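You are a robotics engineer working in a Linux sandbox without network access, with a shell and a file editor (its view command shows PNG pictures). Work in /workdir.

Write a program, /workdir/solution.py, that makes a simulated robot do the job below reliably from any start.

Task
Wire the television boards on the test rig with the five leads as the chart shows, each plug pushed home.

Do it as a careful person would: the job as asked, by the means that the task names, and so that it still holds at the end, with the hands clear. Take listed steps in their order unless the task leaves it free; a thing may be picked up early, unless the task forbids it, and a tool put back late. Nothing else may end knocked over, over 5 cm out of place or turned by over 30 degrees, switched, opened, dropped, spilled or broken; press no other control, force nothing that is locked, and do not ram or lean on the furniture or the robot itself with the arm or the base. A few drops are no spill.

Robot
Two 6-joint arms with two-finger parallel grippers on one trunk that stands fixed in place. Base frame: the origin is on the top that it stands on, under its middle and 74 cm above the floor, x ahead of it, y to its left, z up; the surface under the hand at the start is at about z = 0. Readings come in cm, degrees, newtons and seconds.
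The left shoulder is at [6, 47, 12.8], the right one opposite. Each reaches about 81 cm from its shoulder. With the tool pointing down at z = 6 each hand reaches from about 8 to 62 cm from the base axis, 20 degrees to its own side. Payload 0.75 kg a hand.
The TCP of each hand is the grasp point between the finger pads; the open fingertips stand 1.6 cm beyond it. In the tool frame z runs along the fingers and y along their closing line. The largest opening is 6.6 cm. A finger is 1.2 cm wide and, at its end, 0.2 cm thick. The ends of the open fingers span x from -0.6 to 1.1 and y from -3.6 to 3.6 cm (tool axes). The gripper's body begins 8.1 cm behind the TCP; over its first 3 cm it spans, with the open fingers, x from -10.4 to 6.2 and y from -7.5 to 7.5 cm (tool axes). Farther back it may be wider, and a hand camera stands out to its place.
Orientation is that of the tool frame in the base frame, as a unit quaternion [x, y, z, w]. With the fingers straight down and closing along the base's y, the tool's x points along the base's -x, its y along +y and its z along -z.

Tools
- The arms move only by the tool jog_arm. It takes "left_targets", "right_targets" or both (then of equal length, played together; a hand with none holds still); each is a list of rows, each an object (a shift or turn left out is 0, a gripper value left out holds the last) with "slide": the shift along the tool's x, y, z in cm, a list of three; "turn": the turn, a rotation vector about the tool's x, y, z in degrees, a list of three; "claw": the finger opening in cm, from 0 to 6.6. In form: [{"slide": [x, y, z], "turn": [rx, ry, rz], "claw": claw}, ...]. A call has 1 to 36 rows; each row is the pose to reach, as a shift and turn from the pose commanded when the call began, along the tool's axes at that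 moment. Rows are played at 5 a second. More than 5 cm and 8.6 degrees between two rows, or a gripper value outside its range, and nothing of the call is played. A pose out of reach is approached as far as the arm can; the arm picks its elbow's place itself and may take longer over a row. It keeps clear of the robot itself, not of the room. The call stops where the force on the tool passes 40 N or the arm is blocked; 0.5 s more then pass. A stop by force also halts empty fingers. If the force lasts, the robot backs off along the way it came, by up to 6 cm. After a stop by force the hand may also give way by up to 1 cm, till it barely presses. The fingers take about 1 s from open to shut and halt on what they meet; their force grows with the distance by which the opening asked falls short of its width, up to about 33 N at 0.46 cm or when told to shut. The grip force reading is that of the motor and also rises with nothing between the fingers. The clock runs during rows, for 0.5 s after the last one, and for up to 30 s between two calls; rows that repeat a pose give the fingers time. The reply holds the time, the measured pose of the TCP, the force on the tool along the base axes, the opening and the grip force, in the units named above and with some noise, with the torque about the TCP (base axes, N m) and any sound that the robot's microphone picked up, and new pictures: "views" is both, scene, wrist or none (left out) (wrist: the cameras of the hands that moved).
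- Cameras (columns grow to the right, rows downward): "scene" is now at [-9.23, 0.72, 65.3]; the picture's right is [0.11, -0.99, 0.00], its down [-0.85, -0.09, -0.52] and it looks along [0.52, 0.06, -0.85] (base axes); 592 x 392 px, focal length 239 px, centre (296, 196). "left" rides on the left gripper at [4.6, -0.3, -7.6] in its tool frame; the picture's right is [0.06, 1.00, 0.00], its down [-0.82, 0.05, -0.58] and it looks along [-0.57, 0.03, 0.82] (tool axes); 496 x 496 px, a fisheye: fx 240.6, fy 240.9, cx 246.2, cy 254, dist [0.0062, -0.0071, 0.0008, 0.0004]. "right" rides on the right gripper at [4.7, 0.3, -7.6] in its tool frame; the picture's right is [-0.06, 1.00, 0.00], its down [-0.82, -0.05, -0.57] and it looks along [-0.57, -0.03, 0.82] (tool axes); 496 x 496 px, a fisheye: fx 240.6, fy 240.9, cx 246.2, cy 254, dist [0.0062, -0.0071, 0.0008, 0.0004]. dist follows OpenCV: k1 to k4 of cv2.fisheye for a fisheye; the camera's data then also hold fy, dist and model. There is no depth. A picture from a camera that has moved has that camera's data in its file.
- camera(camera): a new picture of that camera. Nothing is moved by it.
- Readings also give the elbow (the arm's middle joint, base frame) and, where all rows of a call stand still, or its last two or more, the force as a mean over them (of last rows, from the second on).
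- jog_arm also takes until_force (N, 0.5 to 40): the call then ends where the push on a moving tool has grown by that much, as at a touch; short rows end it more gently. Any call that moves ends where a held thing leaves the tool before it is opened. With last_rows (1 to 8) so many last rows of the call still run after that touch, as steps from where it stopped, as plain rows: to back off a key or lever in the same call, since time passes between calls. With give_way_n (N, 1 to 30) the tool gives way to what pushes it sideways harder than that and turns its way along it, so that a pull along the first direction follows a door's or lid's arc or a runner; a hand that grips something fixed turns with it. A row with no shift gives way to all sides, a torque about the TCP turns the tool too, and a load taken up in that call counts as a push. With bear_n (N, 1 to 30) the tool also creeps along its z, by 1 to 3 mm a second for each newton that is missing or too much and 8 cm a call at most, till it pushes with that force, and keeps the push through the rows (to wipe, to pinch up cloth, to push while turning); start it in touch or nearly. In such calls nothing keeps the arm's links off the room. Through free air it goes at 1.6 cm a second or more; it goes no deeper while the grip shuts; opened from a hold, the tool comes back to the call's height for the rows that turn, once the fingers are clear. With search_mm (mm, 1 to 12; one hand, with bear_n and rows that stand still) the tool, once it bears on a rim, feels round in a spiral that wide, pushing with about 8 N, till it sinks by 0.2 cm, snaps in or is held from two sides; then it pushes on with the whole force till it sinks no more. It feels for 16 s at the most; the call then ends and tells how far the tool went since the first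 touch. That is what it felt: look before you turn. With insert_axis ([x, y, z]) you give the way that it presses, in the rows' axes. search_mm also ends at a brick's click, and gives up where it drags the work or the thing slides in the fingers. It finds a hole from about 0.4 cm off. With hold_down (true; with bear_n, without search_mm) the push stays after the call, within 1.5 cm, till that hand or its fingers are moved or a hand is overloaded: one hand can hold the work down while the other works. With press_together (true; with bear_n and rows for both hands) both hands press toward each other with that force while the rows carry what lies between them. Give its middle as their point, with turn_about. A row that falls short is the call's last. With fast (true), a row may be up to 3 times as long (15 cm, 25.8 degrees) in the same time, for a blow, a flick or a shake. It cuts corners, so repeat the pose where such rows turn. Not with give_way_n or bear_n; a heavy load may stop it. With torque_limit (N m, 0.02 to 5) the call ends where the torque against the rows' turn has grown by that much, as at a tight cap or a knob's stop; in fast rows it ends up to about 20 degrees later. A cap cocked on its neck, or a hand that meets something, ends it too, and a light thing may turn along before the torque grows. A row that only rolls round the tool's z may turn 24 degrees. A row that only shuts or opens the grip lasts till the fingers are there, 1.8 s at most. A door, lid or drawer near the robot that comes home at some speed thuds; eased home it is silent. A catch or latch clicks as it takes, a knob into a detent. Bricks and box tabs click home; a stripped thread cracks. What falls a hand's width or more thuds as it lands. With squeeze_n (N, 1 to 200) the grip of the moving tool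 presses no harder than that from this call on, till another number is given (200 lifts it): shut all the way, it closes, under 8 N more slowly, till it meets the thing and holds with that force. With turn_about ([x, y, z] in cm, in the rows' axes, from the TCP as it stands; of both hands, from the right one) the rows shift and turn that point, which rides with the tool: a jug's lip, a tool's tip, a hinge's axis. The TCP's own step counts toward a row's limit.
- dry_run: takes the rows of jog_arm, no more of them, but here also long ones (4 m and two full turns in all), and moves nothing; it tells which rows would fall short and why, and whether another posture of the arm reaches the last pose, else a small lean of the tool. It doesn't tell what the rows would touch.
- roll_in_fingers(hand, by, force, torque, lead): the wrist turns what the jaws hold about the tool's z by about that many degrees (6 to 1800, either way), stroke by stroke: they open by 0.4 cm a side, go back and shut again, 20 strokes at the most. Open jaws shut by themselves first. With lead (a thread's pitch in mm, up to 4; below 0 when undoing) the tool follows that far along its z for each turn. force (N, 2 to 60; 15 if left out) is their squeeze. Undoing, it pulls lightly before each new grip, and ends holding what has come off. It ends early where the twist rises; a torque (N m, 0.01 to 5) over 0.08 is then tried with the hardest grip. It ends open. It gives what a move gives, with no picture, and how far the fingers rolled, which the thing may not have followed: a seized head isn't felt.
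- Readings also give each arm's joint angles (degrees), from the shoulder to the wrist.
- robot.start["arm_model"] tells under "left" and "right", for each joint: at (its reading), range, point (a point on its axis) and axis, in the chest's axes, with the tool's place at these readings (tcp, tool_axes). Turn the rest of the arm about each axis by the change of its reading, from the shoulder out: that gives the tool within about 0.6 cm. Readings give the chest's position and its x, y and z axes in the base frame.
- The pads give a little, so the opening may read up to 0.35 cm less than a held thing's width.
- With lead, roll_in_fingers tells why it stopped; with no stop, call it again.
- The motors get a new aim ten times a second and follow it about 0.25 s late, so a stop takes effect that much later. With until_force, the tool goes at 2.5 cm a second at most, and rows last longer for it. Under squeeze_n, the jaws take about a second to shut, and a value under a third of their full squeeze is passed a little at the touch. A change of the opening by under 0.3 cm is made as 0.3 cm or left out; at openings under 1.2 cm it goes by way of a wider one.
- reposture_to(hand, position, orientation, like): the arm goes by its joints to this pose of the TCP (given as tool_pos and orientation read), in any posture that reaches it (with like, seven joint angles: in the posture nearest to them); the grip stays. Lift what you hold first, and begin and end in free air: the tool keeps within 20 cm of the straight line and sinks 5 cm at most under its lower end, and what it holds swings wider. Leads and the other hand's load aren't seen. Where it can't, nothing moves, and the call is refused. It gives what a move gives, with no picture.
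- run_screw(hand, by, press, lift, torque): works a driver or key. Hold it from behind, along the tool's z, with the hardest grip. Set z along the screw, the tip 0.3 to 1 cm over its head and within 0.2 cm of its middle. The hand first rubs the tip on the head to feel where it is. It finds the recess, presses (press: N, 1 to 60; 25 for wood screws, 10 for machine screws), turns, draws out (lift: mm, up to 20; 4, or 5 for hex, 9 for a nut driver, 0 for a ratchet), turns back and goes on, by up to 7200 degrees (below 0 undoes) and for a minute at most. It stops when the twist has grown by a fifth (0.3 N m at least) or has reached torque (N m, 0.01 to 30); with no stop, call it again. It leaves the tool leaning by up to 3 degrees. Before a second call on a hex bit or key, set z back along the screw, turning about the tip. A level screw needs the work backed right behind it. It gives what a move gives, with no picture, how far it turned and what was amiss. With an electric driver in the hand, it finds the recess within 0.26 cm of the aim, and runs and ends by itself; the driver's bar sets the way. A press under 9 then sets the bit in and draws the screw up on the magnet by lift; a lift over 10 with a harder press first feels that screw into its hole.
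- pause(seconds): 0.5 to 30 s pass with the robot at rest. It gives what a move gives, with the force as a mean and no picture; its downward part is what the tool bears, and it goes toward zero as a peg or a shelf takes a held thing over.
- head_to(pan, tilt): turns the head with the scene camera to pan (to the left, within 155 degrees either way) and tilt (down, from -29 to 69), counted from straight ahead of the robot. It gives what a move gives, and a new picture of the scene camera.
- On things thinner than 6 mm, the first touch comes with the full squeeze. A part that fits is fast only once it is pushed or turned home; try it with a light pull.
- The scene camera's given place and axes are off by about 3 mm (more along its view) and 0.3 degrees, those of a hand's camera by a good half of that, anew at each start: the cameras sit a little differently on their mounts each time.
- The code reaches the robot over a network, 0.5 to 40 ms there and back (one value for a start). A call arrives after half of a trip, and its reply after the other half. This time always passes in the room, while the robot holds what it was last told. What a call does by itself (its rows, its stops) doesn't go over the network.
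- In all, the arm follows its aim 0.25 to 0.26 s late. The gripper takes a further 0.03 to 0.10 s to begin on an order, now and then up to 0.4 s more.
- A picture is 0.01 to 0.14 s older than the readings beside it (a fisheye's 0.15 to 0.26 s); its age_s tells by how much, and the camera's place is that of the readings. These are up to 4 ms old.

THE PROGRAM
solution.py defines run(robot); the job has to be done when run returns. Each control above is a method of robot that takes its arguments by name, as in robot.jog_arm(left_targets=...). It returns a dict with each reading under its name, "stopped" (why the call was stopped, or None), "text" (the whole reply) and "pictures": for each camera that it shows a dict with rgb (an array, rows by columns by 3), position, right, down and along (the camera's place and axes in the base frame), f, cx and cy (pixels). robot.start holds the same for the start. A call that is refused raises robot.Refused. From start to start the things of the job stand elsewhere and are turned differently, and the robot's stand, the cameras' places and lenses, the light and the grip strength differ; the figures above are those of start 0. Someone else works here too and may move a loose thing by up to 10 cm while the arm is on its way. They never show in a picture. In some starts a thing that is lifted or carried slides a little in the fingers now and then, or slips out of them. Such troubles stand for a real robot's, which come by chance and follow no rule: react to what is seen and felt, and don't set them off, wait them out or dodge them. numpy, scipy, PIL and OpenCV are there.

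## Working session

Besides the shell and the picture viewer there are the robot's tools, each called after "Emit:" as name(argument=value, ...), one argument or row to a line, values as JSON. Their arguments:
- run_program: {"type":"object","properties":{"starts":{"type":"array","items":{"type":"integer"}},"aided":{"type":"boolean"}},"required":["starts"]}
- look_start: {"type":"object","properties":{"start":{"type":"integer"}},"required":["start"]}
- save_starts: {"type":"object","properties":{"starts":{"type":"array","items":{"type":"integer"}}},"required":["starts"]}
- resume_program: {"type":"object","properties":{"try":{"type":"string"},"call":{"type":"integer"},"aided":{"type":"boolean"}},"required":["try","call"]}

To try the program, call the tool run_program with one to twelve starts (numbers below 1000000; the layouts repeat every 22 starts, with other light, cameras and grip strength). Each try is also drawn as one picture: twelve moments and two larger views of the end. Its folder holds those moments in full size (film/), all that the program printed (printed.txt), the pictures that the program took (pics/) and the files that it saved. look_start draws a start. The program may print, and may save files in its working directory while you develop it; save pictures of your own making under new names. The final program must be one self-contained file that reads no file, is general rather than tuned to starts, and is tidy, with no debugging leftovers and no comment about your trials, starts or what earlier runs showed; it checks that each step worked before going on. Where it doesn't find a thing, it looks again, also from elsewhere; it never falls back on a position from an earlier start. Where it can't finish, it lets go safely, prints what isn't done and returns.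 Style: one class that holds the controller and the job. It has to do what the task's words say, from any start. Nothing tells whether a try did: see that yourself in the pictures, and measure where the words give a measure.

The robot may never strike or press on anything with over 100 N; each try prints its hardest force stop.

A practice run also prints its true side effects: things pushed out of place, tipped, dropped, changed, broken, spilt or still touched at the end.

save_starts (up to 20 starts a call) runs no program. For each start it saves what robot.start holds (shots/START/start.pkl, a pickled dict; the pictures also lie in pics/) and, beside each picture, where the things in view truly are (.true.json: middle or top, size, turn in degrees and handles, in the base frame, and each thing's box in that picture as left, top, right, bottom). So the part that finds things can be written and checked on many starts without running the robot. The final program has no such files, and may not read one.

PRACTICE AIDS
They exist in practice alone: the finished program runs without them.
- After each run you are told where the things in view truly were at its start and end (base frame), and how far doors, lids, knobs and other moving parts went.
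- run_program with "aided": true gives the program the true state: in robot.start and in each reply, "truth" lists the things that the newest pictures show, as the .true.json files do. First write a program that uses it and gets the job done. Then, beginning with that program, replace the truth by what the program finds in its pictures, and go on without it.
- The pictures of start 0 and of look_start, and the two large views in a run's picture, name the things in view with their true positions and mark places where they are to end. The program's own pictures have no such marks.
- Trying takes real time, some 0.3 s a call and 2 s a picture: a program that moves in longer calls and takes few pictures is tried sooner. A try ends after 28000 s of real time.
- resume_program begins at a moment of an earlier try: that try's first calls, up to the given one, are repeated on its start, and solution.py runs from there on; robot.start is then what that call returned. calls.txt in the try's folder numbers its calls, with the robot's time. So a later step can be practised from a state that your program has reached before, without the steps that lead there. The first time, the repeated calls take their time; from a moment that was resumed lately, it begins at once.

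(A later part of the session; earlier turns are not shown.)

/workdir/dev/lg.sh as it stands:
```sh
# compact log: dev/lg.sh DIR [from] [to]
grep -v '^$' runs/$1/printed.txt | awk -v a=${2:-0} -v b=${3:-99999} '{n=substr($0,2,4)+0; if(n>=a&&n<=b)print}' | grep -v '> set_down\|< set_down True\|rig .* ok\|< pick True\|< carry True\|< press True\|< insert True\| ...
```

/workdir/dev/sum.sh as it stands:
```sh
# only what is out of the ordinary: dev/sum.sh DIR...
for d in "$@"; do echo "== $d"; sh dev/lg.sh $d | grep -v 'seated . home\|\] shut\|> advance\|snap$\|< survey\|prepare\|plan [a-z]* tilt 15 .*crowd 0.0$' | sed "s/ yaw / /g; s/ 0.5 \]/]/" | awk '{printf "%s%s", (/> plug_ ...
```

```bash
cd /workdir && cp final.py dev/final_015.py && sh dev/sum.sh 015_start3 015_start1 015_start2 015_start4 015_start5 015_start6 015_start10 015_start12
```

```text
== 015_start3

[ 10] > lay_aside green [-7.8, -14.2, -2.6, -20.4]  ;[ 27] > lay_down right green [-7. 2.39] 15.0
[ 36] > plug_in blue [-11.03 -8.71] 14.0 6
[ 68] > plug_in blue [ -5.27 -16.88] -28.1 7
[103] > plug_in yellow [-11.62 -21.47] -30.7 5
[137] > plug_in yellow [-14.34 -23.02] -69.8 8
[173] > plug_in green [-6.93 2.15] 23.0 9
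[209] > plug_in green [-10.18 2.35] 57.9 4  ;[242] OVER red black
[242] > lay_aside red [-7.8, -14.2, -2.6, -20.4, 2.6, -26.2, 15.1, 7.8, 26.4, 19.9]  ;[254] move F [-5.93, 3.89, 17.71] miss [ 0.06 -0.01 0.26]   ;[256] > lay_down left red [-6. 37.41] 15.0  ;[265] OVER red black
[265] > lay_aside red [-7.8, -14.2, -2.6, -20.4, 2.6, -26.2, 15.1, 7.8, 26.4, 20.0]  ;[276] move F [-4.77, 9.34, 22.39] miss [-0.06 0.09 0.32]   ;[278] > lay_down left red [-9. 31.39] 15.0
[287] > plug_in black [-4.19 19.95] 10.2 3
[321] > plug_in black [-7.6 21.19] 48.5 2
[356] > plug_in red [-9.25 31.5] 7.6 1  ;[367] move F [-8.02, 2.15, 20.39] miss [-0.09 -0.11 0.21] 
[398] > plug_in red [-8.36 34.26] 52.6 0  ;[406] rig left BAD 9 0.82 [0. 0. 0.] [0. 0. 0.] at [-8.68 33.7 3.96]  ;[408] move F [-5.02, -0.27, 21.53] miss [ 0.02 -0.09 0.25]   ;All five leads are plugged home.
== 015_start1

[ 10] > lay_aside green [-7.8, -14.2, -2.6, -20.4]  ;[ 26] > lay_down left green [-6. 2.39] 15.0
[ 36] > plug_in blue [ -3.69 -10.28] -5.8 6
[ 76] > plug_in blue [ -4.24 -16.79] -18.6 7
[114] > plug_in yellow [-14.99 -21.94] 10.3 5  ;[115] plan right tilt 25 slack 28.9 4.0 crowd 0.0
[150] > plug_in yellow [-13.03 -23.32] -67.0 8  ;[158] rig right BAD 13 0.93 [0. 0. 0.] [0. 0. 0.] at [-13.28 -22.55 3.95]
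[189] > plug_in green [-5.73 2.12] 21.6 9
[227] > plug_in green [-9.42 2.3] 54.3 4  ;[258] NOT OVER red black
[258] > plug_in black [-8.31 21.1] -37.5 3  ;[271] held BAD 27 0.87 d [ 0.12 -0.01 -0.18] [ 0.32 -30.04 -1.24] toe [ 0.24 0.01 -0.07] tilt -14 w 1.59  ;[271] < insert FAILED  ;[271] > lay_down left black [-8. 7.77] -0.0
[280] > plug_in black [-8.34 8.12] -3.4 3
[310] > plug_in black [-8.04 18.78] 46.5 2
[345] > plug_in red [-13.62 33.19] -31.8 1  ;[353] move F [-10.71, 6.32, 26.91] miss [-0.08 -0.03 0.16] 
[379] > plug_in red [-9.39 35.19] 59.4 0  ;[433] seated 9 NOT HOME 33 1.0 [-0.07 0.19 0.01] -6.9 roll 0.0 pitch -1.9  ;[438] seated 9 NOT HOME 34 1.0 [-0.07 0.17 -0.01] -8.2 roll -0.4 pitch -0.2
[438] > plug_in green [ -1.07 -26. 3.82] -8.2 roll -0.4 pitch -0.2 9  ;[453] move F [3.34, 3.38, -1.21] tip [-1.4 0.11 -0.02] pop  ;All five leads are plugged home.
== 015_start2

[ 10] > lay_aside green [-7.8, -14.2, -2.6, -20.4]  ;[ 26] > lay_down right green [-7. 2.39] 15.0
[ 35] > plug_in blue [ -4.41 -12.31] 4.2 6
[ 66] > plug_in blue [ -3.75 -18.44] -23.5 7
[107] > plug_in yellow [ -5.26 -22.33] 11.1 5  ;[122] held SLID 23 0.88 d [ 0.21 -0.01 -0.07] [ -0.08 -16.18 0.39] toe [ 0.25 -0. 0.02] tilt -1 w 1.29  ;[132] < press FAILED  ;[134] held SLID 16 0.84 d [ 0.19 -0.02 -0.24] [ 0.09 10.41 -0.57] toe [0.03 0.02 0.24] tilt 9 w 1.29
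[153] > plug_in yellow [ -7.22 -22.51] -47.2 8
[188] > plug_in green [-6.88 2.34] 30.2 9
[224] > plug_in green [-12.47 2.25] 62.4 4
[260] > plug_in black [-11.21 20.72] -14.8 3
[292] > plug_in black [-9.38 22.11] 60.0 2
[326] > plug_in red [-4.33 30.74] -16.5 1
[361] > plug_in red [-5.13 33.1] 35.0 0  ;All five leads are plugged home.
== 015_start4

[ 10] > lay_aside green [-7.8, -14.2, -2.6, -20.4]  ;[ 23] > lay_down right green [-9. 2.39] 15.0
[ 32] > plug_in blue [ -7.64 -12.79] -0.8 6
[ 66] > plug_in blue [ -6.88 -19.12] -40.2 7
[100] > plug_in yellow [ -7.88 -23.43] 11.4 5  ;[109] move F [-5.38, -2.7, 14.41] miss [0.01 0.05 0.17] 
[133] > plug_in yellow [ -9.08 -23.05] -52.0 8  ;[163] < press FAILED
[190] > plug_in green [-8.91 2.43] 16.6 9
[223] > plug_in green [-11.54 7.7] 82.3 4  ;[238] held BAD 25 1.0 d [-0.35 -0.01 -0.08] [ 0.02 -0.06 0.33] toe [ 0.93 -0. -0.1 ] tilt 13 w 1.29  ;[238] < insert FAILED  ;[238] > lay_down right green [-8. 2.72] -0.0
[247] > plug_in green [-8.28 2.31] 43.4 4
[282] > plug_in black [-3.91 12.38] 39.9 3
[317] > plug_in black [-7.68 18.41] 44.2 2
[348] > plug_in red [-4.86 34.42] 8.7 1  ;[355] rig left BAD 9 1.0 [0. 0. 0.] [0. 0. 0.] at [-5.5 34.31 3.95]
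[387] > plug_in red [-7.95 34.73] 52.3 0  ;All five leads are plugged home.
== 015_start5

[ 10] > lay_aside green [-7.8, -14.2, -2.6, -20.4]  ;[ 23] > lay_down right green [-6. 2.39] 15.0
[ 32] > plug_in blue [-6.02 -8.39] -7.9 6
[ 63] > plug_in blue [ -4.98 -16.55] -25.3 7
[ 97] > plug_in yellow [-16.62 -18.97] -17.9 5
[130] > plug_in yellow [-17.22 -22.54] -82.1 8  ;[175] NOT OVER black green
[175] > plug_in green [-5.85 2.35] 17.0 9
[212] > plug_in green [-8.02 1.44] 46.2 4
[244] > plug_in black [-11.96 16.28] 15.0 3  ;[252] move F [-2.57, 1.06, 12.35] miss [-0.08 -0.09 0.19]   ;[269] move [25. 0. -2.63] F [-16.8, -8.32, -7.56] tip [ 0.47 0.04 -0.06] stopped in row 4 (left hand): the arm was blocked; the commanded pose is now the measured one   ;[270] < press FAILED
[295] > plug_in black [-12.12 21.81] 71.5 2  ;[301] rig left BAD 12 1.0 [0. 0. 0.] [0. 0. 0.] at [-12.46 21.1 3.95]
[331] > plug_in red [-3.05 34.83] -38.9 1
[364] > plug_in red [-5.28 33.43] 36.5 0  ;All five leads are plugged home.
== 015_start6

[ 10] > lay_aside green [-7.8, -14.2, -2.6, -20.4]  ;[ 22] > lay_down right green [-6. 2.39] 15.0
[ 31] > plug_in blue [-8.77 -8.49] 12.2 7
[ 64] > plug_in blue [-12.15 0.72] 58.0 6  ;[ 67] again TILTED [-12.05 0.79 0.64] 61.3 roll -8.1 pitch 1.0  ;[ 70] again TILTED [-12.1 0.75 0.79] 59.3 roll -13.2 pitch 1.0  ;[ 73] move F [-3.02, -7.37, 10.15] miss [-0.06 -0.12 0.41] 
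[102] > plug_in yellow [ -5.8 -26.15] -28.4 5
[138] > plug_in yellow [-11.93 -23.25] -64.1 8
[174] > plug_in green [-6. 2.03] 25.1 9
[207] > plug_in green [-7.19 2.26] 50.7 4
[239] > plug_in black [-5.5 18.72] 3.3 3
[271] > plug_in black [-7.09 21.26] 47.6 2
[302] > plug_in red [-5.62 31.93] 20.1 1
[333] > plug_in red [-8.32 35.02] 54.3 0  ;All five leads are plugged home.
== 015_start10

[ 10] > lay_aside green [-7.8, -14.2, -2.6, -20.4]  ;[ 25] > lay_down right green [-7. 2.39] 15.0
[ 34] > plug_in blue [-9.68 -9.45] 9.6 6
[ 73] > plug_in blue [ -4.72 -17.56] -19.6 7
[108] > plug_in yellow [ -6.42 -23.07] -64.8 5
[142] > plug_in yellow [-14.17 -25.09] -73.3 8
[183] > plug_in green [-7.03 2.1] 21.4 9
[216] > plug_in green [-8.85 2.07] 51.9 4  ;[242] move [21. 0. -1.46] F [-16.03, -5.04, -3.34] tip [ 0.38 -0.01 -0.06] stopped in row 4 (left hand): the arm was blocked; the commanded pose is now the measured one   ;[243] < press FAILED  ;[267] OVER red black
[267] > lay_aside red [-7.8, -14.2, -2.6, -20.4, 2.6, -26.2, 15.1, 7.8, 30.8, 24.4]  ;[271] UNREACHABLE left [-17.27 36.54 1.95] left hand would fall short: row 1, 2 (row 1: the arm would meet the robot's body; short by 2.7 cm and 3.0 degrees; no clear posture reaches the las  ;[272] UNREACHABLE left [-17.57 36.48 1.99] left hand would fall short: row 1, 2 (row 1: the arm would meet the robot's body; short by 3.0 cm and 5.0 degrees; no clear posture reaches the las  ;[273] UNREACHABLE left [-16.97 36.6 1.86] left hand would fall short: row 1, 2 (row 1: the arm would meet the robot's body; short by 2.7 cm and 2.0 degrees; no clear posture reaches the last  ;[274] UNREACHABLE left [-17.79 36.43 1.97] left hand would fall short: row 1, 2 (row 1: the arm would meet the robot's body; short by 3.5 cm and 7.0 degrees; no clear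 posture reaches the las  ;[274] NO PLAN  ;[277] OVER red black
[277] > lay_aside red [-7.8, -14.2, -2.6, -20.4, 2.6, -26.2, 15.1, 7.8, 30.8, 24.4]  ;[281] UNREACHABLE left [-17.33 36.5 1.95] left hand would fall short: row 1, 2 (row 1: the arm would meet the robot's body; short by 3.1 cm and 4.0 degrees; no clear posture reaches the last  ;[282] UNREACHABLE left [-17.63 36.45 1.99] left hand would fall short: row 1, 2 (row 1: the arm would meet the robot's body; short by 3.4 cm and 6.0 degrees; no clear posture reaches the las  ;[283] UNREACHABLE left [-17.03 36.55 1.86] left hand would fall short: row 1, 2 (row 1: the arm would meet the robot's body; short by 2.8 cm and 2.0 degrees; no clear posture reaches the las  ;[284] UNREACHABLE left [-17.86 36.41 1.97] left hand would fall short: row 1, 2 (row 1: the arm would meet the robot's body; short by 3.9 cm and 8.0 degrees; no clear posture reaches the las  ;[284] NO PLAN  ;[287] OVER red black
[287] > lay_aside red [-7.8, -14.2, -2.6, -20.4, 2.6, -26.2, 15.1, 7.8, 30.8, 24.4]  ;[291] UNREACHABLE left [-17.35 36.5 1.95] left hand would fall short: row 1, 2 (row 1: the arm would meet the robot's body; short by 3.0 cm and 3.0 degrees; no clear posture reaches the last  ;[292] UNREACHABLE left [-17.64 36.45 1.99] left hand would fall short: row 1, 2 (row 1: the arm would meet the robot's body; short by 3.4 cm and 6.0 degrees; no clear posture reaches the las  ;[293] UNREACHABLE left [-17.05 36.55 1.86] left hand would fall short: row 1, 2 (row 1: the arm would meet the robot's body; short by 2.8 cm and 2.0 degrees; no clear posture reaches the las  ;[294] UNREACHABLE left [-17.87 36.4 1.97] left hand would fall short: row 1, 2 (row 1: the arm would meet the robot's body; short by 3.9 cm and 8.0 degrees; no clear posture reaches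 the last  ;[294] NO PLAN  ;[297] OVER red black
[297] > lay_aside red [-7.8, -14.2, -2.6, -20.4, 2.6, -26.2, 15.1, 7.8, 30.8, 24.4]  ;[301] UNREACHABLE left [-17.4 36.42 1.95] left hand would fall short: row 1, 2 (row 1: the arm would meet the robot's body; short by 3.2 cm and 4.0 degrees; no clear posture reaches the last  ;[302] UNREACHABLE left [-17.69 36.36 1.99] left hand would fall short: row 1, 2 (row 1: the arm would meet the robot's body; short by 3.4 cm and 6.0 degrees; no clear posture reaches the las  ;[303] UNREACHABLE left [-17.1 36.49 1.86] left hand would fall short: row 1, 2 (row 1: the arm would meet the robot's body; short by 2.9 cm and 2.0 degrees; no clear posture reaches the last  ;[304] UNREACHABLE left [-17.91 36.31 1.97] left hand would fall short: row 1, 2 (row 1: the arm would meet the robot's body; short by 3.9 cm and 8.0 degrees; no clear posture reaches the las  ;[304] NO PLAN
[307] > plug_in black [-6.03 24.41] -10.7 3
[343] > plug_in black [-6.05 24.75] 50.3 2
[374] > plug_in red [-16.02 32.85] 51.8 0  ;[381] rig left BAD 0 0.0 [0. 0. 0.] [0. 0. 0.] at [-16.18 32.04 4.01]  ;[383] move F [-1.88, 0.04, 12.9] miss [ 0.02 -0.12 0.13] 
[409] > plug_in red [-12.03 12.74] -74.9 1  ;[412] again TILTED [-11.96 12.58 0.62] -75.6 roll 20.0 pitch -3.8  ;[412] SIDESTEP 0.9  ;[415] again TILTED [-12.08 12.8 0.99] -73.7 roll 18.2 pitch -5.3  ;[417] move F [-4.95, 7.9, 15.76] miss [-0.06 -0.01 0.4 ]   ;All five leads are plugged home.
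== 015_start12

[ 10] > lay_aside green [-7.8, -14.2, -2.6, -20.4]  ;[ 24] > lay_down right green [-6. 2.39] 15.0
[ 33] > plug_in blue [ -4.76 -11.97] -1.5 6
[ 68] > plug_in blue [ -4.21 -17.51] -23.5 7
[105] > plug_in yellow [ -7.26 -22.64] -15.7 5
[140] > plug_in yellow [-11.21 -23.29] -61.4 8
[174] > plug_in green [-6.04 2.24] 35.5 9
[213] > plug_in green [-13. 2.17] 63.8 4  ;[239] move [21. 0. -1.47] F [-14.63, -8.67, -3.71] tip [ 0.37 0.02 -0.02] stopped in row 4 (left hand): the arm was blocked; the commanded pose is now the measured one   ;[240] < press FAILED  ;[263] OVER red black
[263] > lay_aside red [-7.8, -14.2, -2.6, -20.4, 2.6, -26.2, 15.1, 7.8, 28.0, 21.5]  ;[276] > lay_down left red [-6. 39. 0.5] 15.0  ;[285] OVER red black
[285] > lay_aside red [-7.8, -14.2, -2.6, -20.4, 2.6, -26.2, 15.1, 7.8, 32.3, 23.6]  ;[291] rig left BAD 0 0.0 [0. 0. 0.] [0. 0. 0.] at [-8.37 39.2 7.18]  ;[294] rig left BAD 12 1.0 [0. 0. 0.] [0. 0. 0.] at [-6.87 39.06 4.11]  ;[296] move F [-6.51, 0.57, 15.1] miss [-0.03 -0.08 0.07]   ;[298] > lay_down left red [-6. 43.3 0.5] 15.0  ;[307] OVER red black
[307] > lay_aside red [-7.8, -14.2, -2.6, -20.4, 2.6, -26.2, 15.1, 7.8, 32.3, 24.0]  ;[318] move F [-7.02, 6.09, 20.11] miss [ 0.09 -0.15 0.29]   ;[320] > lay_down left red [-6. 38.34] 15.0
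[329] > plug_in black [-5.83 25.1] -48.1 3  ;[338] move F [-3.71, 4.29, 12.11] miss [-0.09 -0.03 0.02] 
[363] > lay_aside red [-7.8, -14.2, -2.6, -20.4, 2.6, -26.2, 15.1, 7.8]  ;[369] SIDESTEP 1.2  ;[376] > lay_down left red [-10. 20.14] 15.0
[385] > plug_in black [-6.91 23.67] 44.7 2
[417] > plug_in red [-14.32 25.1] 27.1 0  ;[426] move F [-2.72, 0.71, 11.85] miss [-0.03 -0.21 0.17] 
[450] > plug_in red [-7.93 18.76] -45.0 1  ;All five leads are plugged home.
```

Emit:
run_program(
  starts=[7,8,9,13,15,16,17,18,19],
  aided=true,
)

```text
start 7: the program ran to its end; ended at 612 s after 438 calls; force stops 0; side effects: none; picture: runs/016_start7/film.png
truly, at the start (base frame, cm): red lead middle [27.3, 35.8, 0.3]; red plug middle [36.0, 34.2, 0.5], turned -121.0 degrees; red plug middle [32.6, 28.7, 0.5], turned -121.0 degrees; black lead middle [22.7, 18.7, 0.3]; black plug middle [30.6, 22.8, 0.5], turned -84.0 degrees; black plug middle [31.2, 16.3, 0.5], turned -84.0 degrees; blue lead middle [20.5, -13.9, 0.4]; blue plug middle [25.9, -6.9, 0.5], turned -60.0 degrees; blue plug middle [29.3, -12.6, 0.5], turned -60.0 degrees; yellow lead middle [17.2, -28.1, 0.3]; yellow plug middle [22.6, -18.8, 0.5], turned -63.0 degrees; yellow plug middle [27.8, -29.0, 0.5], turned -63.0 degrees; green lead middle [20.0, -1.2, 0.2]; green plug middle [26.0, 10.8, 0.5], turned -69.0 degrees; green plug middle [32.5, -6.0, 0.5], turned -69.0 degrees; wiring chart middle [59.9, -16.4, 11.5], turned -92.0 degrees
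truly, at the end (base frame, cm): red lead middle [27.9, 19.9, 2.9]; red plug middle [36.0, 24.0, 4.0], turned -90.0 degrees; red plug middle [35.9, 15.7, 3.9], turned -90.0 degrees; black lead middle [27.8, 6.2, 3.0]; black plug middle [35.9, 9.8, 4.0], turned -90.0 degrees; black plug middle [35.9, 2.5, 4.0], turned -90.0 degrees; blue lead middle [27.8, -16.2, 2.8]; blue plug middle [35.9, -13.2, 4.0], turned -90.0 degrees; blue plug middle [35.9, -19.4, 4.0], turned -90.0 degrees; yellow lead middle [27.5, -16.7, 3.0]; yellow plug middle [35.9, -8.0, 4.0], turned -90.0 degrees; yellow plug middle [35.8, -25.6, 4.0], turned -92.0 degrees; green lead middle [28.0, -17.0, 3.3]; green plug middle [35.9, -2.7, 4.0], turned -90.0 degrees; green plug middle [35.9, -31.4, 4.0], turned -93.0 degrees; wiring chart middle [59.9, -16.4, 11.5], turned -92.0 degrees
1 -0.08  0.04] yaw 1.0 roll 0.5 pitch -3.5
[430]  rig right ok 149 0.97 [-0.07 -0.04 -0.16] [-0.11  0.04  0.14] at [ -2.5  -17.14   9.94]
[430]  seated 7 home 43 0.86 [-0.02 -0.04  0.03] yaw 1.0 roll 1.5 pitch -0.7
[430]  seated 8 home 40 0.87 [-0.06 -0.   -0.01] yaw -4.7 roll -2.5 pitch -2.0
[435]  rig right ok 106 0.95 [-0.05 -0.08 -0.17] [-0.2   0.23  0.05] at [ -2.37 -29.13  10.06]
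[435]  seated 9 home 33 1.0 [-0.02  0.07 -0.  ] yaw -2.9 roll 0.2 pitch -2.4
All five leads are plugged home.

start 8: the program ran to its end; ended at 596 s after 433 calls; force stops 0; side effects: none; picture: runs/016_start8/film.png
truly, at the start (base frame, cm): red lead middle [28.1, 43.4, 0.3]; red plug middle [36.6, 41.2, 0.5], turned -125.0 degrees; red plug middle [32.9, 35.9, 0.5], turned -125.0 degrees; black lead middle [29.9, 19.0, 0.3]; black plug middle [38.1, 20.3, 0.5], turned -95.0 degrees; black plug middle [37.5, 13.9, 0.5], turned -95.0 degrees; blue lead middle [26.9, -7.2, 0.3]; blue plug middle [36.1, -7.6, 0.5], turned -121.0 degrees; blue plug middle [32.7, -13.2, 0.5], turned -121.0 degrees; yellow lead middle [20.8, -22.2, 0.3]; yellow plug middle [31.2, -19.8, 0.5], turned -110.0 degrees; yellow plug middle [27.4, -30.6, 0.5], turned -110.0 degrees; green lead middle [21.7, 6.1, 0.2]; green plug middle [32.0, 14.7, 0.5], turned -92.0 degrees; green plug middle [31.3, -3.3, 0.5], turned -92.0 degrees; wiring chart middle [65.6, -2.0, 11.5], turned -89.0 degrees
truly, at the end (base frame, cm): red lead middle [32.9, 24.9, 2.8]; red plug middle [41.0, 29.0, 4.0], turned -90.0 degrees; red plug middle [40.9, 20.7, 3.9], turned -90.0 degrees; black lead middle [33.0, 12.3, 2.8]; black plug middle [40.9, 14.8, 3.9], turned -90.0 degrees; black plug middle [40.9, 7.5, 4.0], turned -90.0 degrees; blue lead middle [32.9, -12.4, 2.7]; blue plug middle [40.9, -8.1, 3.9], turned -90.0 degrees; blue plug middle [40.9, -14.5, 4.0], turned -90.0 degrees; yellow lead middle [32.5, -11.8, 3.0]; yellow plug middle [40.9, -3.0, 4.0], turned -89.0 degrees; yellow plug middle [40.9, -20.6, 4.0], turned -90.0 degrees; green lead middle [33.1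, -12.1, 3.3]; green plug middle [41.0, 2.3, 4.0], turned -90.0 degrees; green plug middle [40.9, -26.4, 4.0], turned -91.0 degrees
 -0.03 -0.01] yaw 0.7 roll 0.4 pitch 0.1
[425]  rig right ok 141 0.93 [-0.01 -0.04 -0.1 ] [-0.15 -0.04  0.03] at [ -2.46 -17.38   9.89]
[425]  seated 7 home 37 1.0 [ 0.03 -0.02 -0.01] yaw -0.0 roll -0.8 pitch -2.4
[425]  seated 8 home 25 0.76 [ 0.03 -0.08 -0.01] yaw -1.8 roll -1.1 pitch -2.1
[430]  rig right ok 111 0.96 [ 0.04 -0.07 -0.12] [-0.29  0.14  0.15] at [ -2.49 -29.1   10.16]
[430]  seated 9 home 35 0.97 [ 0.02  0.01 -0.  ] yaw -0.2 roll 1.8 pitch -3.1
All five leads are plugged home.

start 9: the program ran to its end; ended at 671 s after 477 calls; force stops 0; side effects: none; picture: runs/016_start9/film.png
truly, at the start (base frame, cm): red lead middle [26.9, 36.4, 0.4]; red plug middle [33.4, 43.1, 0.5], turned -63.0 degrees; red plug middle [35.2, 36.8, 0.6], turned -62.0 degrees; black lead middle [24.3, 29.1, 0.5]; black plug middle [32.7, 29.4, 0.5], turned -115.0 degrees; black plug middle [31.2, 22.7, 0.5], turned -114.0 degrees; blue lead middle [17.8, -17.4, 0.4]; blue plug middle [24.0, -11.0, 0.5], turned -65.0 degrees; blue plug middle [26.7, -17.0, 0.5], turned -65.0 degrees; yellow lead middle [18.9, -23.0, 0.3]; yellow plug middle [29.6, -23.1, 0.5], turned -123.0 degrees; yellow plug middle [23.3, -32.7, 0.5], turned -123.0 degrees; green lead middle [18.2, 2.9, 0.2]; green plug middle [28.2, 11.7, 0.5], turned -91.0 degrees; green plug middle [28.0, -6.3, 0.5], turned -91.0 degrees; wiring chart middle [59.5, 3.9, 11.5], turned -90.0 degrees
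truly, at the end (base frame, cm): red lead middle [28.8, 22.3, 2.5]; red plug middle [35.9, 29.0, 3.9], turned -88.0 degrees; red plug middle [35.9, 20.7, 3.9], turned -90.0 degrees; black lead middle [28.2, 12.9, 2.8]; black plug middle [35.9, 14.8, 3.9], turned -90.0 degrees; black plug middle [35.9, 7.5, 4.0], turned -90.0 degrees; blue lead middle [27.9, -11.3, 2.4]; blue plug middle [35.9, -8.1, 4.0], turned -90.0 degrees; blue plug middle [35.9, -14.4, 4.0], turned -90.0 degrees; yellow lead middle [27.6, -11.8, 2.5]; yellow plug middle [35.9, -2.9, 3.9], turned -90.0 degrees; yellow plug middle [35.9, -20.6, 4.0], turned -90.0 degrees; green lead middle [28.1, -12.0, 2.9]; green plug middle [35.9, 2.3, 3.9], turned -90.0 degrees; green plug middle [35.9, -26.4, 4.0], turned -92.0 degrees
.02 -0.03  0.  ] yaw 0.5 roll 0.8 pitch -0.2
[469]  rig right ok 132 0.97 [-0.03 -0.02 -0.1 ] [-0.19 -0.1   0.06] at [ -2.55 -17.33   9.75]
[469]  seated 7 home 37 1.0 [ 0.01 -0.02 -0.  ] yaw 0.3 roll -0.4 pitch -1.2
[469]  seated 8 home 38 0.83 [-0.02 -0.03 -0.  ] yaw -2.7 roll -2.5 pitch 0.0
[474]  rig right ok 97 0.95 [ 0.04 -0.08 -0.11] [-0.3   0.03 -0.01] at [ -2.39 -29.03  10.08]
[474]  seated 9 home 33 1.0 [-0.02  0.04 -0.02] yaw -1.7 roll 0.1 pitch -2.3
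All five leads are plugged home.

start 13: the program ran to its end; ended at 593 s after 427 calls; force stops 0; side effects: none; picture: runs/016_start13/film.png
truly, at the start (base frame, cm): red lead middle [23.7, 46.4, 0.3]; red plug middle [32.4, 44.9, 0.5], turned -121.0 degrees; red plug middle [29.0, 39.4, 0.5], turned -121.0 degrees; black lead middle [11.0, 24.8, 0.3]; black plug middle [18.8, 29.0, 0.5], turned -83.0 degrees; black plug middle [19.6, 22.6, 0.5], turned -83.0 degrees; blue lead middle [16.3, -7.4, 0.3]; blue plug middle [25.2, -7.8, 0.5], turned -114.0 degrees; blue plug middle [22.5, -13.7, 0.5], turned -114.0 degrees; yellow lead middle [13.1, -27.2, 0.3]; yellow plug middle [19.4, -18.5, 0.5], turned -69.0 degrees; yellow plug middle [23.6, -29.2, 0.5], turned -69.0 degrees; green lead middle [13.6, 8.7, 0.2]; green plug middle [24.0, 17.1, 0.5], turned -93.0 degrees; green plug middle [22.9, -0.9, 0.5], turned -93.0 degrees; wiring chart middle [55.0, 5.0, 11.5], turned -87.0 degrees
truly, at the end (base frame, cm): red lead middle [22.9, 29.9, 2.7]; red plug middle [30.9, 34.0, 3.9], turned -90.0 degrees; red plug middle [30.9, 25.7, 3.9], turned -90.0 degrees; black lead middle [22.8, 16.2, 3.0]; black plug middle [30.9, 19.8, 4.0], turned -90.0 degrees; black plug middle [30.9, 12.5, 4.0], turned -90.0 degrees; blue lead middle [22.8, -6.3, 2.6]; blue plug middle [30.9, -3.1, 3.9], turned -90.0 degrees; blue plug middle [30.9, -9.4, 3.9], turned -90.0 degrees; yellow lead middle [22.6, -6.8, 2.8]; yellow plug middle [30.9, 2.1, 4.0], turned -90.0 degrees; yellow plug middle [31.0, -15.6, 4.0], turned -90.0 degrees; green lead middle [23.1, -7.1, 3.2]; green plug middle [30.9, 7.3, 4.0], turned -90.0 degrees; green plug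 middle [30.9, -21.4, 4.0], turned -90.0 degrees
0.01 -0.05 -0.02] yaw 0.1 roll 0.9 pitch 0.1
[419]  rig right ok 160 0.96 [-0.06 -0.02 -0.04] [-0.13 -0.12 -0.1 ] at [ -2.48 -16.88  10.  ]
[419]  seated 7 home 34 0.92 [-0.04 -0.04  0.02] yaw 1.3 roll 1.3 pitch -0.1
[419]  seated 8 home 33 1.0 [ 0.01 -0.05 -0.02] yaw -0.9 roll 0.5 pitch -0.6
[424]  rig right ok 104 0.96 [-0.03 -0.05 -0.08] [-0.22  0.05  0.04] at [ -2.63 -29.2    9.82]
[424]  seated 9 home 40 0.87 [-0.01 -0.03  0.02] yaw 1.8 roll 2.8 pitch -1.4
All five leads are plugged home.

start 15: the program ran to its end; ended at 592 s after 428 calls; force stops 0; side effects: none; picture: runs/016_start15/film.png
truly, at the start (base frame, cm): red lead middle [20.4, 31.1, 0.3]; red plug middle [29.0, 29.3, 0.5], turned -123.0 degrees; red plug middle [25.4, 23.9, 0.5], turned -123.0 degrees; black lead middle [25.2, 18.3, 0.3]; black plug middle [33.5, 21.4, 0.5], turned -91.0 degrees; black plug middle [33.5, 14.9, 0.5], turned -91.0 degrees; blue lead middle [20.7, -16.9, 0.3]; blue plug middle [28.9, -13.5, 0.5], turned -89.0 degrees; blue plug middle [29.0, -20.0, 0.5], turned -89.0 degrees; yellow lead middle [17.7, -28.1, 0.3]; yellow plug middle [28.3, -26.5, 0.5], turned -114.0 degrees; yellow plug middle [23.7, -37.0, 0.5], turned -114.0 degrees; green lead middle [20.0, 0.2, 0.2]; green plug middle [29.1, 9.9, 0.5], turned -86.0 degrees; green plug middle [30.5, -8.0, 0.5], turned -86.0 degrees; wiring chart middle [59.4, -1.8, 11.5], turned -91.0 degrees
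truly, at the end (base frame, cm): red lead middle [27.9, 19.9, 2.7]; red plug middle [35.9, 24.0, 3.9], turned -90.0 degrees; red plug middle [35.9, 15.7, 3.9], turned -90.0 degrees; black lead middle [27.8, 6.2, 2.9]; black plug middle [36.0, 9.8, 4.0], turned -90.0 degrees; black plug middle [36.0, 2.5, 4.0], turned -90.0 degrees; blue lead middle [27.9, -16.3, 2.4]; blue plug middle [35.9, -13.1, 4.0], turned -90.0 degrees; blue plug middle [35.9, -19.4, 4.0], turned -90.0 degrees; yellow lead middle [27.6, -16.8, 2.6]; yellow plug middle [35.9, -8.0, 4.0], turned -90.0 degrees; yellow plug middle [35.9, -25.6, 4.0], turned -90.0 degrees; green lead middle [28.0, -17.2, 2.9]; green plug middle [35.9, -2.8, 3.9], turned -88.0 degrees; green plug middle [35.9, -31.4, 4.0], turned -91.0 degrees
01 -0.04  0.  ] yaw 0.4 roll 0.8 pitch -1.2
[420]  rig right ok 157 0.95 [-0.07 -0.04 -0.1 ] [-0.12  0.11  0.06] at [ -2.71 -16.89  10.22]
[420]  seated 7 home 31 0.84 [-0.03 -0.05  0.03] yaw 1.6 roll 1.4 pitch -0.3
[420]  seated 8 home 25 0.76 [ 0.02 -0.05 -0.01] yaw -1.4 roll -0.2 pitch 0.2
[425]  rig right ok 101 0.95 [-0.   -0.1  -0.13] [-0.17  0.25  0.07] at [ -2.49 -29.24   9.94]
[425]  seated 9 home 33 1.0 [ 0.02  0.03 -0.01] yaw -0.4 roll 0.6 pitch -1.7
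All five leads are plugged home.

start 16: the program ran to its end; ended at 660 s after 482 calls; force stops 0; side effects: none; picture: runs/016_start16/film.png
truly, at the start (base frame, cm): red lead middle [22.8, 33.4, 0.3]; red plug middle [31.4, 31.5, 0.5], turned -124.0 degrees; red plug middle [27.8, 26.1, 0.5], turned -124.0 degrees; black lead middle [19.1, 13.8, 0.3]; black plug middle [25.9, 19.4, 0.5], turned -72.0 degrees; black plug middle [28.0, 13.3, 0.5], turned -72.0 degrees; blue lead middle [24.6, -17.9, 0.3]; blue plug middle [32.8, -14.7, 0.5], turned -90.0 degrees; blue plug middle [32.8, -21.2, 0.5], turned -90.0 degrees; yellow lead middle [20.1, -27.9, 0.3]; yellow plug middle [25.1, -18.2, 0.5], turned -59.0 degrees; yellow plug middle [30.6, -28.5, 0.5], turned -59.0 degrees; green lead middle [20.2, 0.5, 0.2]; green plug middle [32.3, 6.3, 0.5], turned -107.0 degrees; green plug middle [27.1, -11.0, 0.5], turned -107.0 degrees; wiring chart middle [60.7, -2.0, 11.5], turned -89.0 degrees
truly, at the end (base frame, cm): red lead middle [27.9, 19.9, 2.9]; red plug middle [36.0, 24.0, 4.0], turned -90.0 degrees; red plug middle [35.9, 15.7, 4.0], turned -90.0 degrees; black lead middle [27.8, 6.2, 3.0]; black plug middle [35.9, 9.8, 4.0], turned -90.0 degrees; black plug middle [36.0, 2.5, 4.0], turned -90.0 degrees; blue lead middle [27.9, -16.3, 2.5]; blue plug middle [35.9, -13.1, 3.9], turned -90.0 degrees; blue plug middle [35.9, -19.4, 4.0], turned -90.0 degrees; yellow lead middle [27.6, -16.8, 2.5]; yellow plug middle [35.9, -7.9, 3.9], turned -90.0 degrees; yellow plug middle [35.9, -25.6, 3.9], turned -90.0 degrees; green lead middle [28.1, -17.1, 3.0]; green plug middle [36.0, -2.7, 4.0], turned -90.0 degrees; green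 plug middle [35.9, -31.4, 4.0], turned -91.0 degrees
[-0.01 -0.03 -0.01] yaw 0.5 roll 0.4 pitch -0.1
[474]  rig right ok 140 0.97 [-0.05 -0.03 -0.1 ] [-0.12  0.11  0.05] at [ -2.68 -17.22  10.  ]
[474]  seated 7 home 37 1.0 [0.07 0.02 0.01] yaw -0.4 roll -0.3 pitch -4.4
[474]  seated 8 home 26 0.79 [ 0.   -0.05 -0.02] yaw -1.2 roll -1.1 pitch 0.4
[479]  rig right ok 94 0.96 [-0.03 -0.12 -0.12] [-0.17  0.23  0.12] at [ -2.55 -29.2    9.76]
[479]  seated 9 home 33 1.0 [ 0.03  0.02 -0.01] yaw 0.1 roll 0.8 pitch -1.6
All five leads are plugged home.

start 17: the program ran to its end; ended at 721 s after 519 calls; force stops 0; side effects: none; picture: runs/016_start17/film.png
truly, at the start (base frame, cm): red lead middle [12.3, 14.6, 0.4]; red plug middle [20.6, 19.2, 0.5], turned -80.0 degrees; red plug middle [20.3, 10.5, 0.5], turned -94.0 degrees; black lead middle [20.1, 11.9, 0.3]; black plug middle [28.7, 13.9, 0.5], turned -98.0 degrees; black plug middle [27.8, 7.5, 0.5], turned -98.0 degrees; blue lead middle [21.8, -21.2, 0.3]; blue plug middle [30.4, -19.0, 0.5], turned -96.0 degrees; blue plug middle [29.6, -25.4, 0.5], turned -97.0 degrees; yellow lead middle [12.0, -25.0, 0.3]; yellow plug middle [22.1, -21.8, 0.5], turned -106.0 degrees; yellow plug middle [19.3, -33.1, 0.5], turned -106.0 degrees; green lead middle [19.2, -8.2, 0.2]; green plug middle [24.9, 2.8, 0.5], turned -72.0 degrees; green plug middle [32.4, -13.3, 0.5], turned -76.0 degrees; wiring chart middle [60.4, -6.6, 11.5], turned -93.0 degrees
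truly, at the end (base frame, cm): red lead middle [27.9, 14.9, 2.8]; red plug middle [35.9, 19.0, 3.9], turned -90.0 degrees; red plug middle [35.9, 10.7, 4.0], turned -90.0 degrees; black lead middle [27.8, 1.2, 2.9]; black plug middle [35.9, 4.8, 4.0], turned -90.0 degrees; black plug middle [35.9, -2.5, 4.0], turned -90.0 degrees; blue lead middle [27.8, -21.3, 2.5]; blue plug middle [35.9, -18.1, 4.0], turned -90.0 degrees; blue plug middle [35.9, -24.5, 3.9], turned -90.0 degrees; yellow lead middle [27.6, -21.7, 2.7]; yellow plug middle [35.9, -12.9, 4.0], turned -90.0 degrees; yellow plug middle [35.9, -30.6, 3.9], turned -90.0 degrees; green lead middle [28.0, -22.1, 3.0]; green plug middle [35.9, -7.7, 3.9], turned -90.0 degrees; green plug middle [35.9, -36.4, 3.9], turned -91.0 degrees
.01 -0.05 -0.01] yaw 0.7 roll 1.0 pitch -0.7
[511]  rig right ok 131 0.94 [-0.07 -0.04 -0.18] [-0.16  0.27  0.09] at [ -2.59 -17.25   9.72]
[511]  seated 7 home 37 1.0 [-0.01 -0.02 -0.03] yaw -0.0 roll -0.3 pitch 0.5
[511]  seated 8 home 26 0.79 [-0.   -0.05 -0.02] yaw -2.6 roll -1.3 pitch 0.5
[516]  rig right ok 86 0.93 [-0.08 -0.03 -0.26] [-0.33  0.49  0.15] at [ -2.62 -29.26   9.86]
[516]  seated 9 home 33 1.0 [-0.    0.02 -0.02] yaw -0.1 roll 0.1 pitch -0.5
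All five leads are plugged home.

start 18: the program ran to its end; ended at 583 s after 430 calls; force stops 0; side effects: none; picture: runs/016_start18/film.png
truly, at the start (base frame, cm): red lead middle [23.3, 34.9, 0.3]; red plug middle [32.1, 34.1, 0.5], turned -117.0 degrees; red plug middle [29.1, 28.3, 0.5], turned -117.0 degrees; black lead middle [18.4, 16.0, 0.3]; black plug middle [26.2, 20.2, 0.5], turned -83.0 degrees; black plug middle [27.0, 13.8, 0.5], turned -83.0 degrees; blue lead middle [17.4, -17.3, 0.3]; blue plug middle [24.6, -12.1, 0.5], turned -75.0 degrees; blue plug middle [26.2, -18.4, 0.5], turned -75.0 degrees; yellow lead middle [21.3, -33.3, 0.3]; yellow plug middle [31.6, -30.4, 0.5], turned -107.0 degrees; yellow plug middle [28.3, -41.4, 0.5], turned -107.0 degrees; green lead middle [19.5, 2.4, 0.2]; green plug middle [30.2, 10.4, 0.5], turned -95.0 degrees; green plug middle [28.5, -7.5, 0.5], turned -95.0 degrees; wiring chart middle [59.6, 0.1, 11.5], turned -89.0 degrees
truly, at the end (base frame, cm): red lead middle [27.9, 19.9, 3.0]; red plug middle [35.9, 24.0, 4.0], turned -90.0 degrees; red plug middle [35.9, 15.7, 4.0], turned -90.0 degrees; black lead middle [27.8, 6.2, 3.0]; black plug middle [36.0, 9.8, 4.0], turned -90.0 degrees; black plug middle [35.9, 2.5, 4.0], turned -90.0 degrees; blue lead middle [27.8, -16.3, 2.7]; blue plug middle [35.9, -13.1, 4.0], turned -90.0 degrees; blue plug middle [35.9, -19.4, 4.0], turned -90.0 degrees; yellow lead middle [27.5, -16.8, 2.8]; yellow plug middle [35.9, -8.0, 4.0], turned -90.0 degrees; yellow plug middle [35.9, -25.6, 3.9], turned -90.0 degrees; green lead middle [28.0, -17.1, 3.1]; green plug middle [35.9, -2.7, 3.9], turned -90.0 degrees; green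 plug middle [35.9, -31.4, 4.0], turned -91.0 degrees
.02 -0.05 -0.01] yaw 0.7 roll 0.4 pitch -0.8
[422]  rig right ok 146 0.97 [-0.1  -0.04 -0.12] [-0.17  0.11  0.11] at [ -2.67 -17.22   9.84]
[422]  seated 7 home 33 0.87 [-0.03 -0.04  0.02] yaw 1.1 roll 1.8 pitch 0.7
[422]  seated 8 home 27 0.82 [-0.   -0.05 -0.03] yaw -1.5 roll -0.4 pitch 0.3
[427]  rig right ok 104 0.95 [-0.06 -0.06 -0.18] [-0.25  0.17  0.09] at [ -2.53 -29.2    9.85]
[427]  seated 9 home 39 0.85 [-0.02  0.01  0.01] yaw 0.3 roll 1.9 pitch -1.3
All five leads are plugged home.

start 19: the program did not end by itself; ended at 490 s after 355 calls; force stops 0; side effects: none; picture: runs/016_start19/film.png
truly, at the start (base frame, cm): red lead middle [31.3, 38.5, 0.3]; red plug middle [39.9, 36.9, 0.5], turned -122.0 degrees; red plug middle [36.5, 31.4, 0.5], turned -122.0 degrees; black lead middle [21.8, 18.9, 0.3]; black plug middle [30.2, 21.9, 0.5], turned -92.0 degrees; black plug middle [30.0, 15.4, 0.5], turned -92.0 degrees; blue lead middle [19.7, -7.6, 0.3]; blue plug middle [26.2, -1.6, 0.5], turned -69.0 degrees; blue plug middle [28.6, -7.7, 0.5], turned -69.0 degrees; yellow lead middle [27.0, -29.4, 0.3]; yellow plug middle [32.9, -20.4, 0.5], turned -66.0 degrees; yellow plug middle [37.6, -30.9, 0.5], turned -66.0 degrees; green lead middle [28.3, 3.8, 0.3]; green plug middle [38.4, 12.9, 0.5], turned -89.0 degrees; green plug middle [38.6, -5.1, 0.5], turned -89.0 degrees; wiring chart middle [64.2, 0.3, 11.5], turned -90.0 degrees
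truly, at the end (base frame, cm): red lead middle [31.6, 24.3, 1.5]; red plug middle [36.9, 32.9, 0.5], turned -54.0 degrees; red plug middle [40.9, 20.7, 4.0], turned -90.0 degrees; black lead middle [32.8, 11.2, 3.1]; black plug middle [40.9, 14.8, 4.0], turned -90.0 degrees; black plug middle [40.9, 7.5, 4.0], turned -90.0 degrees; blue lead middle [32.9, -11.3, 2.5]; blue plug middle [40.9, -8.2, 4.0], turned -90.0 degrees; blue plug middle [40.9, -14.4, 4.0], turned -90.0 degrees; yellow lead middle [32.6, -11.8, 2.7]; yellow plug middle [40.9, -3.0, 4.0], turned -89.0 degrees; yellow plug middle [40.9, -20.6, 4.0], turned -90.0 degrees; green lead middle [32.8, -12.0, 3.1]; green plug middle [40.9, 2.3, 4.0], turned -90.0 degrees; wiring chart middle [64.2, 0.3, 11.5], turned -90.0 degrees
 1.0 [-5.55 31.98  0.51] yaw -31.9 roll -1.8 pitch -1.2
[324]    spot red 1.02 36 0.97 [-2.07 37.55  0.43] yaw -29.8 roll 1.5 pitch -1.2
[324]    again ok [-5.55 31.98  0.51] yaw -31.9 roll -1.8 pitch -1.2
[325]    grip 2.5 2.47 0.1 F [-0.9, 0.3, 1.5]   at [-7.29 32.96  7.03]
[327]    rig left ok 53 0.84 [-0.04 -0.03 -0.08] [0.08 0.09 0.  ] at [-6.12 32.34  4.01]
[327]    spot red 1.58 42 1.0 [-5.6  32.02  0.58] yaw -32.0 roll -1.0 pitch -0.8
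[327]    again ok [-5.6  32.02  0.58] yaw -32.0 roll -1.0 pitch -0.8
[328]    > set_down left [-5.75 32.11  1.95] yaw -32.0 roll 0.0 pitch -15.0
[330]    < set_down True
[331]    shut 0.0 1.3 27.6 F [-0.2, -1.0, 0.3]   at [-5.75 32.03  1.99]
[331]   < pick True
[331]   > carry left red [-4.4  21.05  4.43] yaw -0.0 roll 0.0 pitch 0.0 6.2
[333]   < carry True
[333]   > insert left red 1
[334]    move  F [-2.54, 1.75, 0.31] tip [-1.28 -0.06 -0.1 ]  
[335]    rig left ok 70 0.99 [ 0.01 -0.04 -0.08] [-0.06 -0.04 -0.12] at [-3.08 20.95  5.03]
[335]    held ok 19 1.0 d [ 0.08  0.   -0.02] [-0.09  1.32  0.14] toe [ 0.31 -0.01 -0.14] tilt 17 w 1.3
[336]    move  F [-2.35, 1.55, 0.43] tip [-0.52  0.08 -0.02]  
[337]    rig left ok 66 1.0 [ 0.    0.01 -0.02] [0.05 0.   0.06] at [-2.44 21.13  5.19]
[338]    move  F [-3.59, 2.8, 1.06] tip [-0.12 -0.   -0.02]  
[339]    move [0. 0. 0.] F [-0.17, -0.57, 0.92] tip [-0.11  0.   -0.02]  
[340]    move [2. 0. 0.] F [0.27, -2.47, 1.75] tip [-0.1   0.   -0.04]  
[340]    > press left 1 [0, 0]
[341]     move [ 5.    0.   -0.23] F [0.48, -3.56, -3.2] tip [-0.02  0.06 -0.  ]  
[342]     move [ 9.    0.   -0.42] F [-9.39, 2.54, -1.96] tip [ 0.08  0.06 -0.01]  
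[343]     move [13.   0.  -0.6] F [-12.68, 2.37, -0.11] tip [ 0.16 -0.   -0.01]  
[344]     move [17.    0.   -0.78] F [-9.45, -4.51, -4.76] tip [ 0.28 -0.05 -0.03]  
[345]     move [21.    0.   -0.97] F [-17.82, -0.24, -6.53] tip [ 0.33 -0.07 -0.02]  
[346]     move [25.    0.   -1.15] F [-16.21, -3.74, -10.76] tip [ 0.7  -0.03  0.15]  snap
[347]     move  F [1.51, -1.43, -5.97] tip [0.69 0.07 0.17]  
[347]    < press True
[347]   < insert True
[348]   grip 2.5 2.5 0.0 F [-0.9, 0.6, -0.5]   at [-1.25 21.13  5.38]
[350]   rig left ok 155 0.96 [-0.01  0.01  0.03] [ 0.05 -0.07 -0.06] at [-2.57 21.14  9.12]
[350]   > inspect [1] left
[350]    seated 1 home 34 1.0 [0.03 0.05 0.01] yaw 0.6 roll -0.5 pitch -1.9
[350] > advance red
[350]  > survey red [29.4]
[355]   rig left ok 130 0.93 [0.07 0.18 0.08] [0.46 0.28 0.17] at [-5.95 33.62 17.92]
```

```bash
cd /workdir; grep -v '^$' runs/016_start19/printed.txt | tail -30 | cut -c1-250; ls runs/016_start19 | grep -v jpg
```

```text
[331]    shut 0.0 1.3 27.6 F [-0.2, -1.0, 0.3]   at [-5.75 32.03  1.99]
[331]   < pick True
[331]   > carry left red [-4.4  21.05  4.43] yaw -0.0 roll 0.0 pitch 0.0 6.2
[333]   < carry True
[333]   > insert left red 1
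[334]    move  F [-2.54, 1.75, 0.31] tip [-1.28 -0.06 -0.1 ]  
[335]    rig left ok 70 0.99 [ 0.01 -0.04 -0.08] [-0.06 -0.04 -0.12] at [-3.08 20.95  5.03]
[335]    held ok 19 1.0 d [ 0.08  0.   -0.02] [-0.09  1.32  0.14] toe [ 0.31 -0.01 -0.14] tilt 17 w 1.3
[336]    move  F [-2.35, 1.55, 0.43] tip [-0.52  0.08 -0.02]  
[337]    rig left ok 66 1.0 [ 0.    0.01 -0.02] [0.05 0.   0.06] at [-2.44 21.13  5.19]
[338]    move  F [-3.59, 2.8, 1.06] tip [-0.12 -0.   -0.02]  
[339]    move [0. 0. 0.] F [-0.17, -0.57, 0.92] tip [-0.11  0.   -0.02]  
[340]    move [2. 0. 0.] F [0.27, -2.47, 1.75] tip [-0.1   0.   -0.04]  
[340]    > press left 1 [0, 0]
[341]     move [ 5.    0.   -0.23] F [0.48, -3.56, -3.2] tip [-0.02  0.06 -0.  ]  
[342]     move [ 9.    0.   -0.42] F [-9.39, 2.54, -1.96] tip [ 0.08  0.06 -0.01]  
[343]     move [13.   0.  -0.6] F [-12.68, 2.37, -0.11] tip [ 0.16 -0.   -0.01]  
[344]     move [17.    0.   -0.78] F [-9.45, -4.51, -4.76] tip [ 0.28 -0.05 -0.03]  
[345]     move [21.    0.   -0.97] F [-17.82, -0.24, -6.53] tip [ 0.33 -0.07 -0.02]  
[346]     move [25.    0.   -1.15] F [-16.21, -3.74, -10.76] tip [ 0.7  -0.03  0.15]  snap
[347]     move  F [1.51, -1.43, -5.97] tip [0.69 0.07 0.17]  
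[347]    < press True
[347]   < insert True
[348]   grip 2.5 2.5 0.0 F [-0.9, 0.6, -0.5]   at [-1.25 21.13  5.38]
[350]   rig left ok 155 0.96 [-0.01  0.01  0.03] [ 0.05 -0.07 -0.06] at [-2.57 21.14  9.12]
[350]   > inspect [1] left
[350]    seated 1 home 34 1.0 [0.03 0.05 0.01] yaw 0.6 roll -0.5 pitch -1.9
[350] > advance red
[350]  > survey red [29.4]
[355]   rig left ok 130 0.93 [0.07 0.18 0.08] [0.46 0.28 0.17] at [-5.95 33.62 17.92]
calls.txt
film
film.png
pics
printed.txt
solution.py
```

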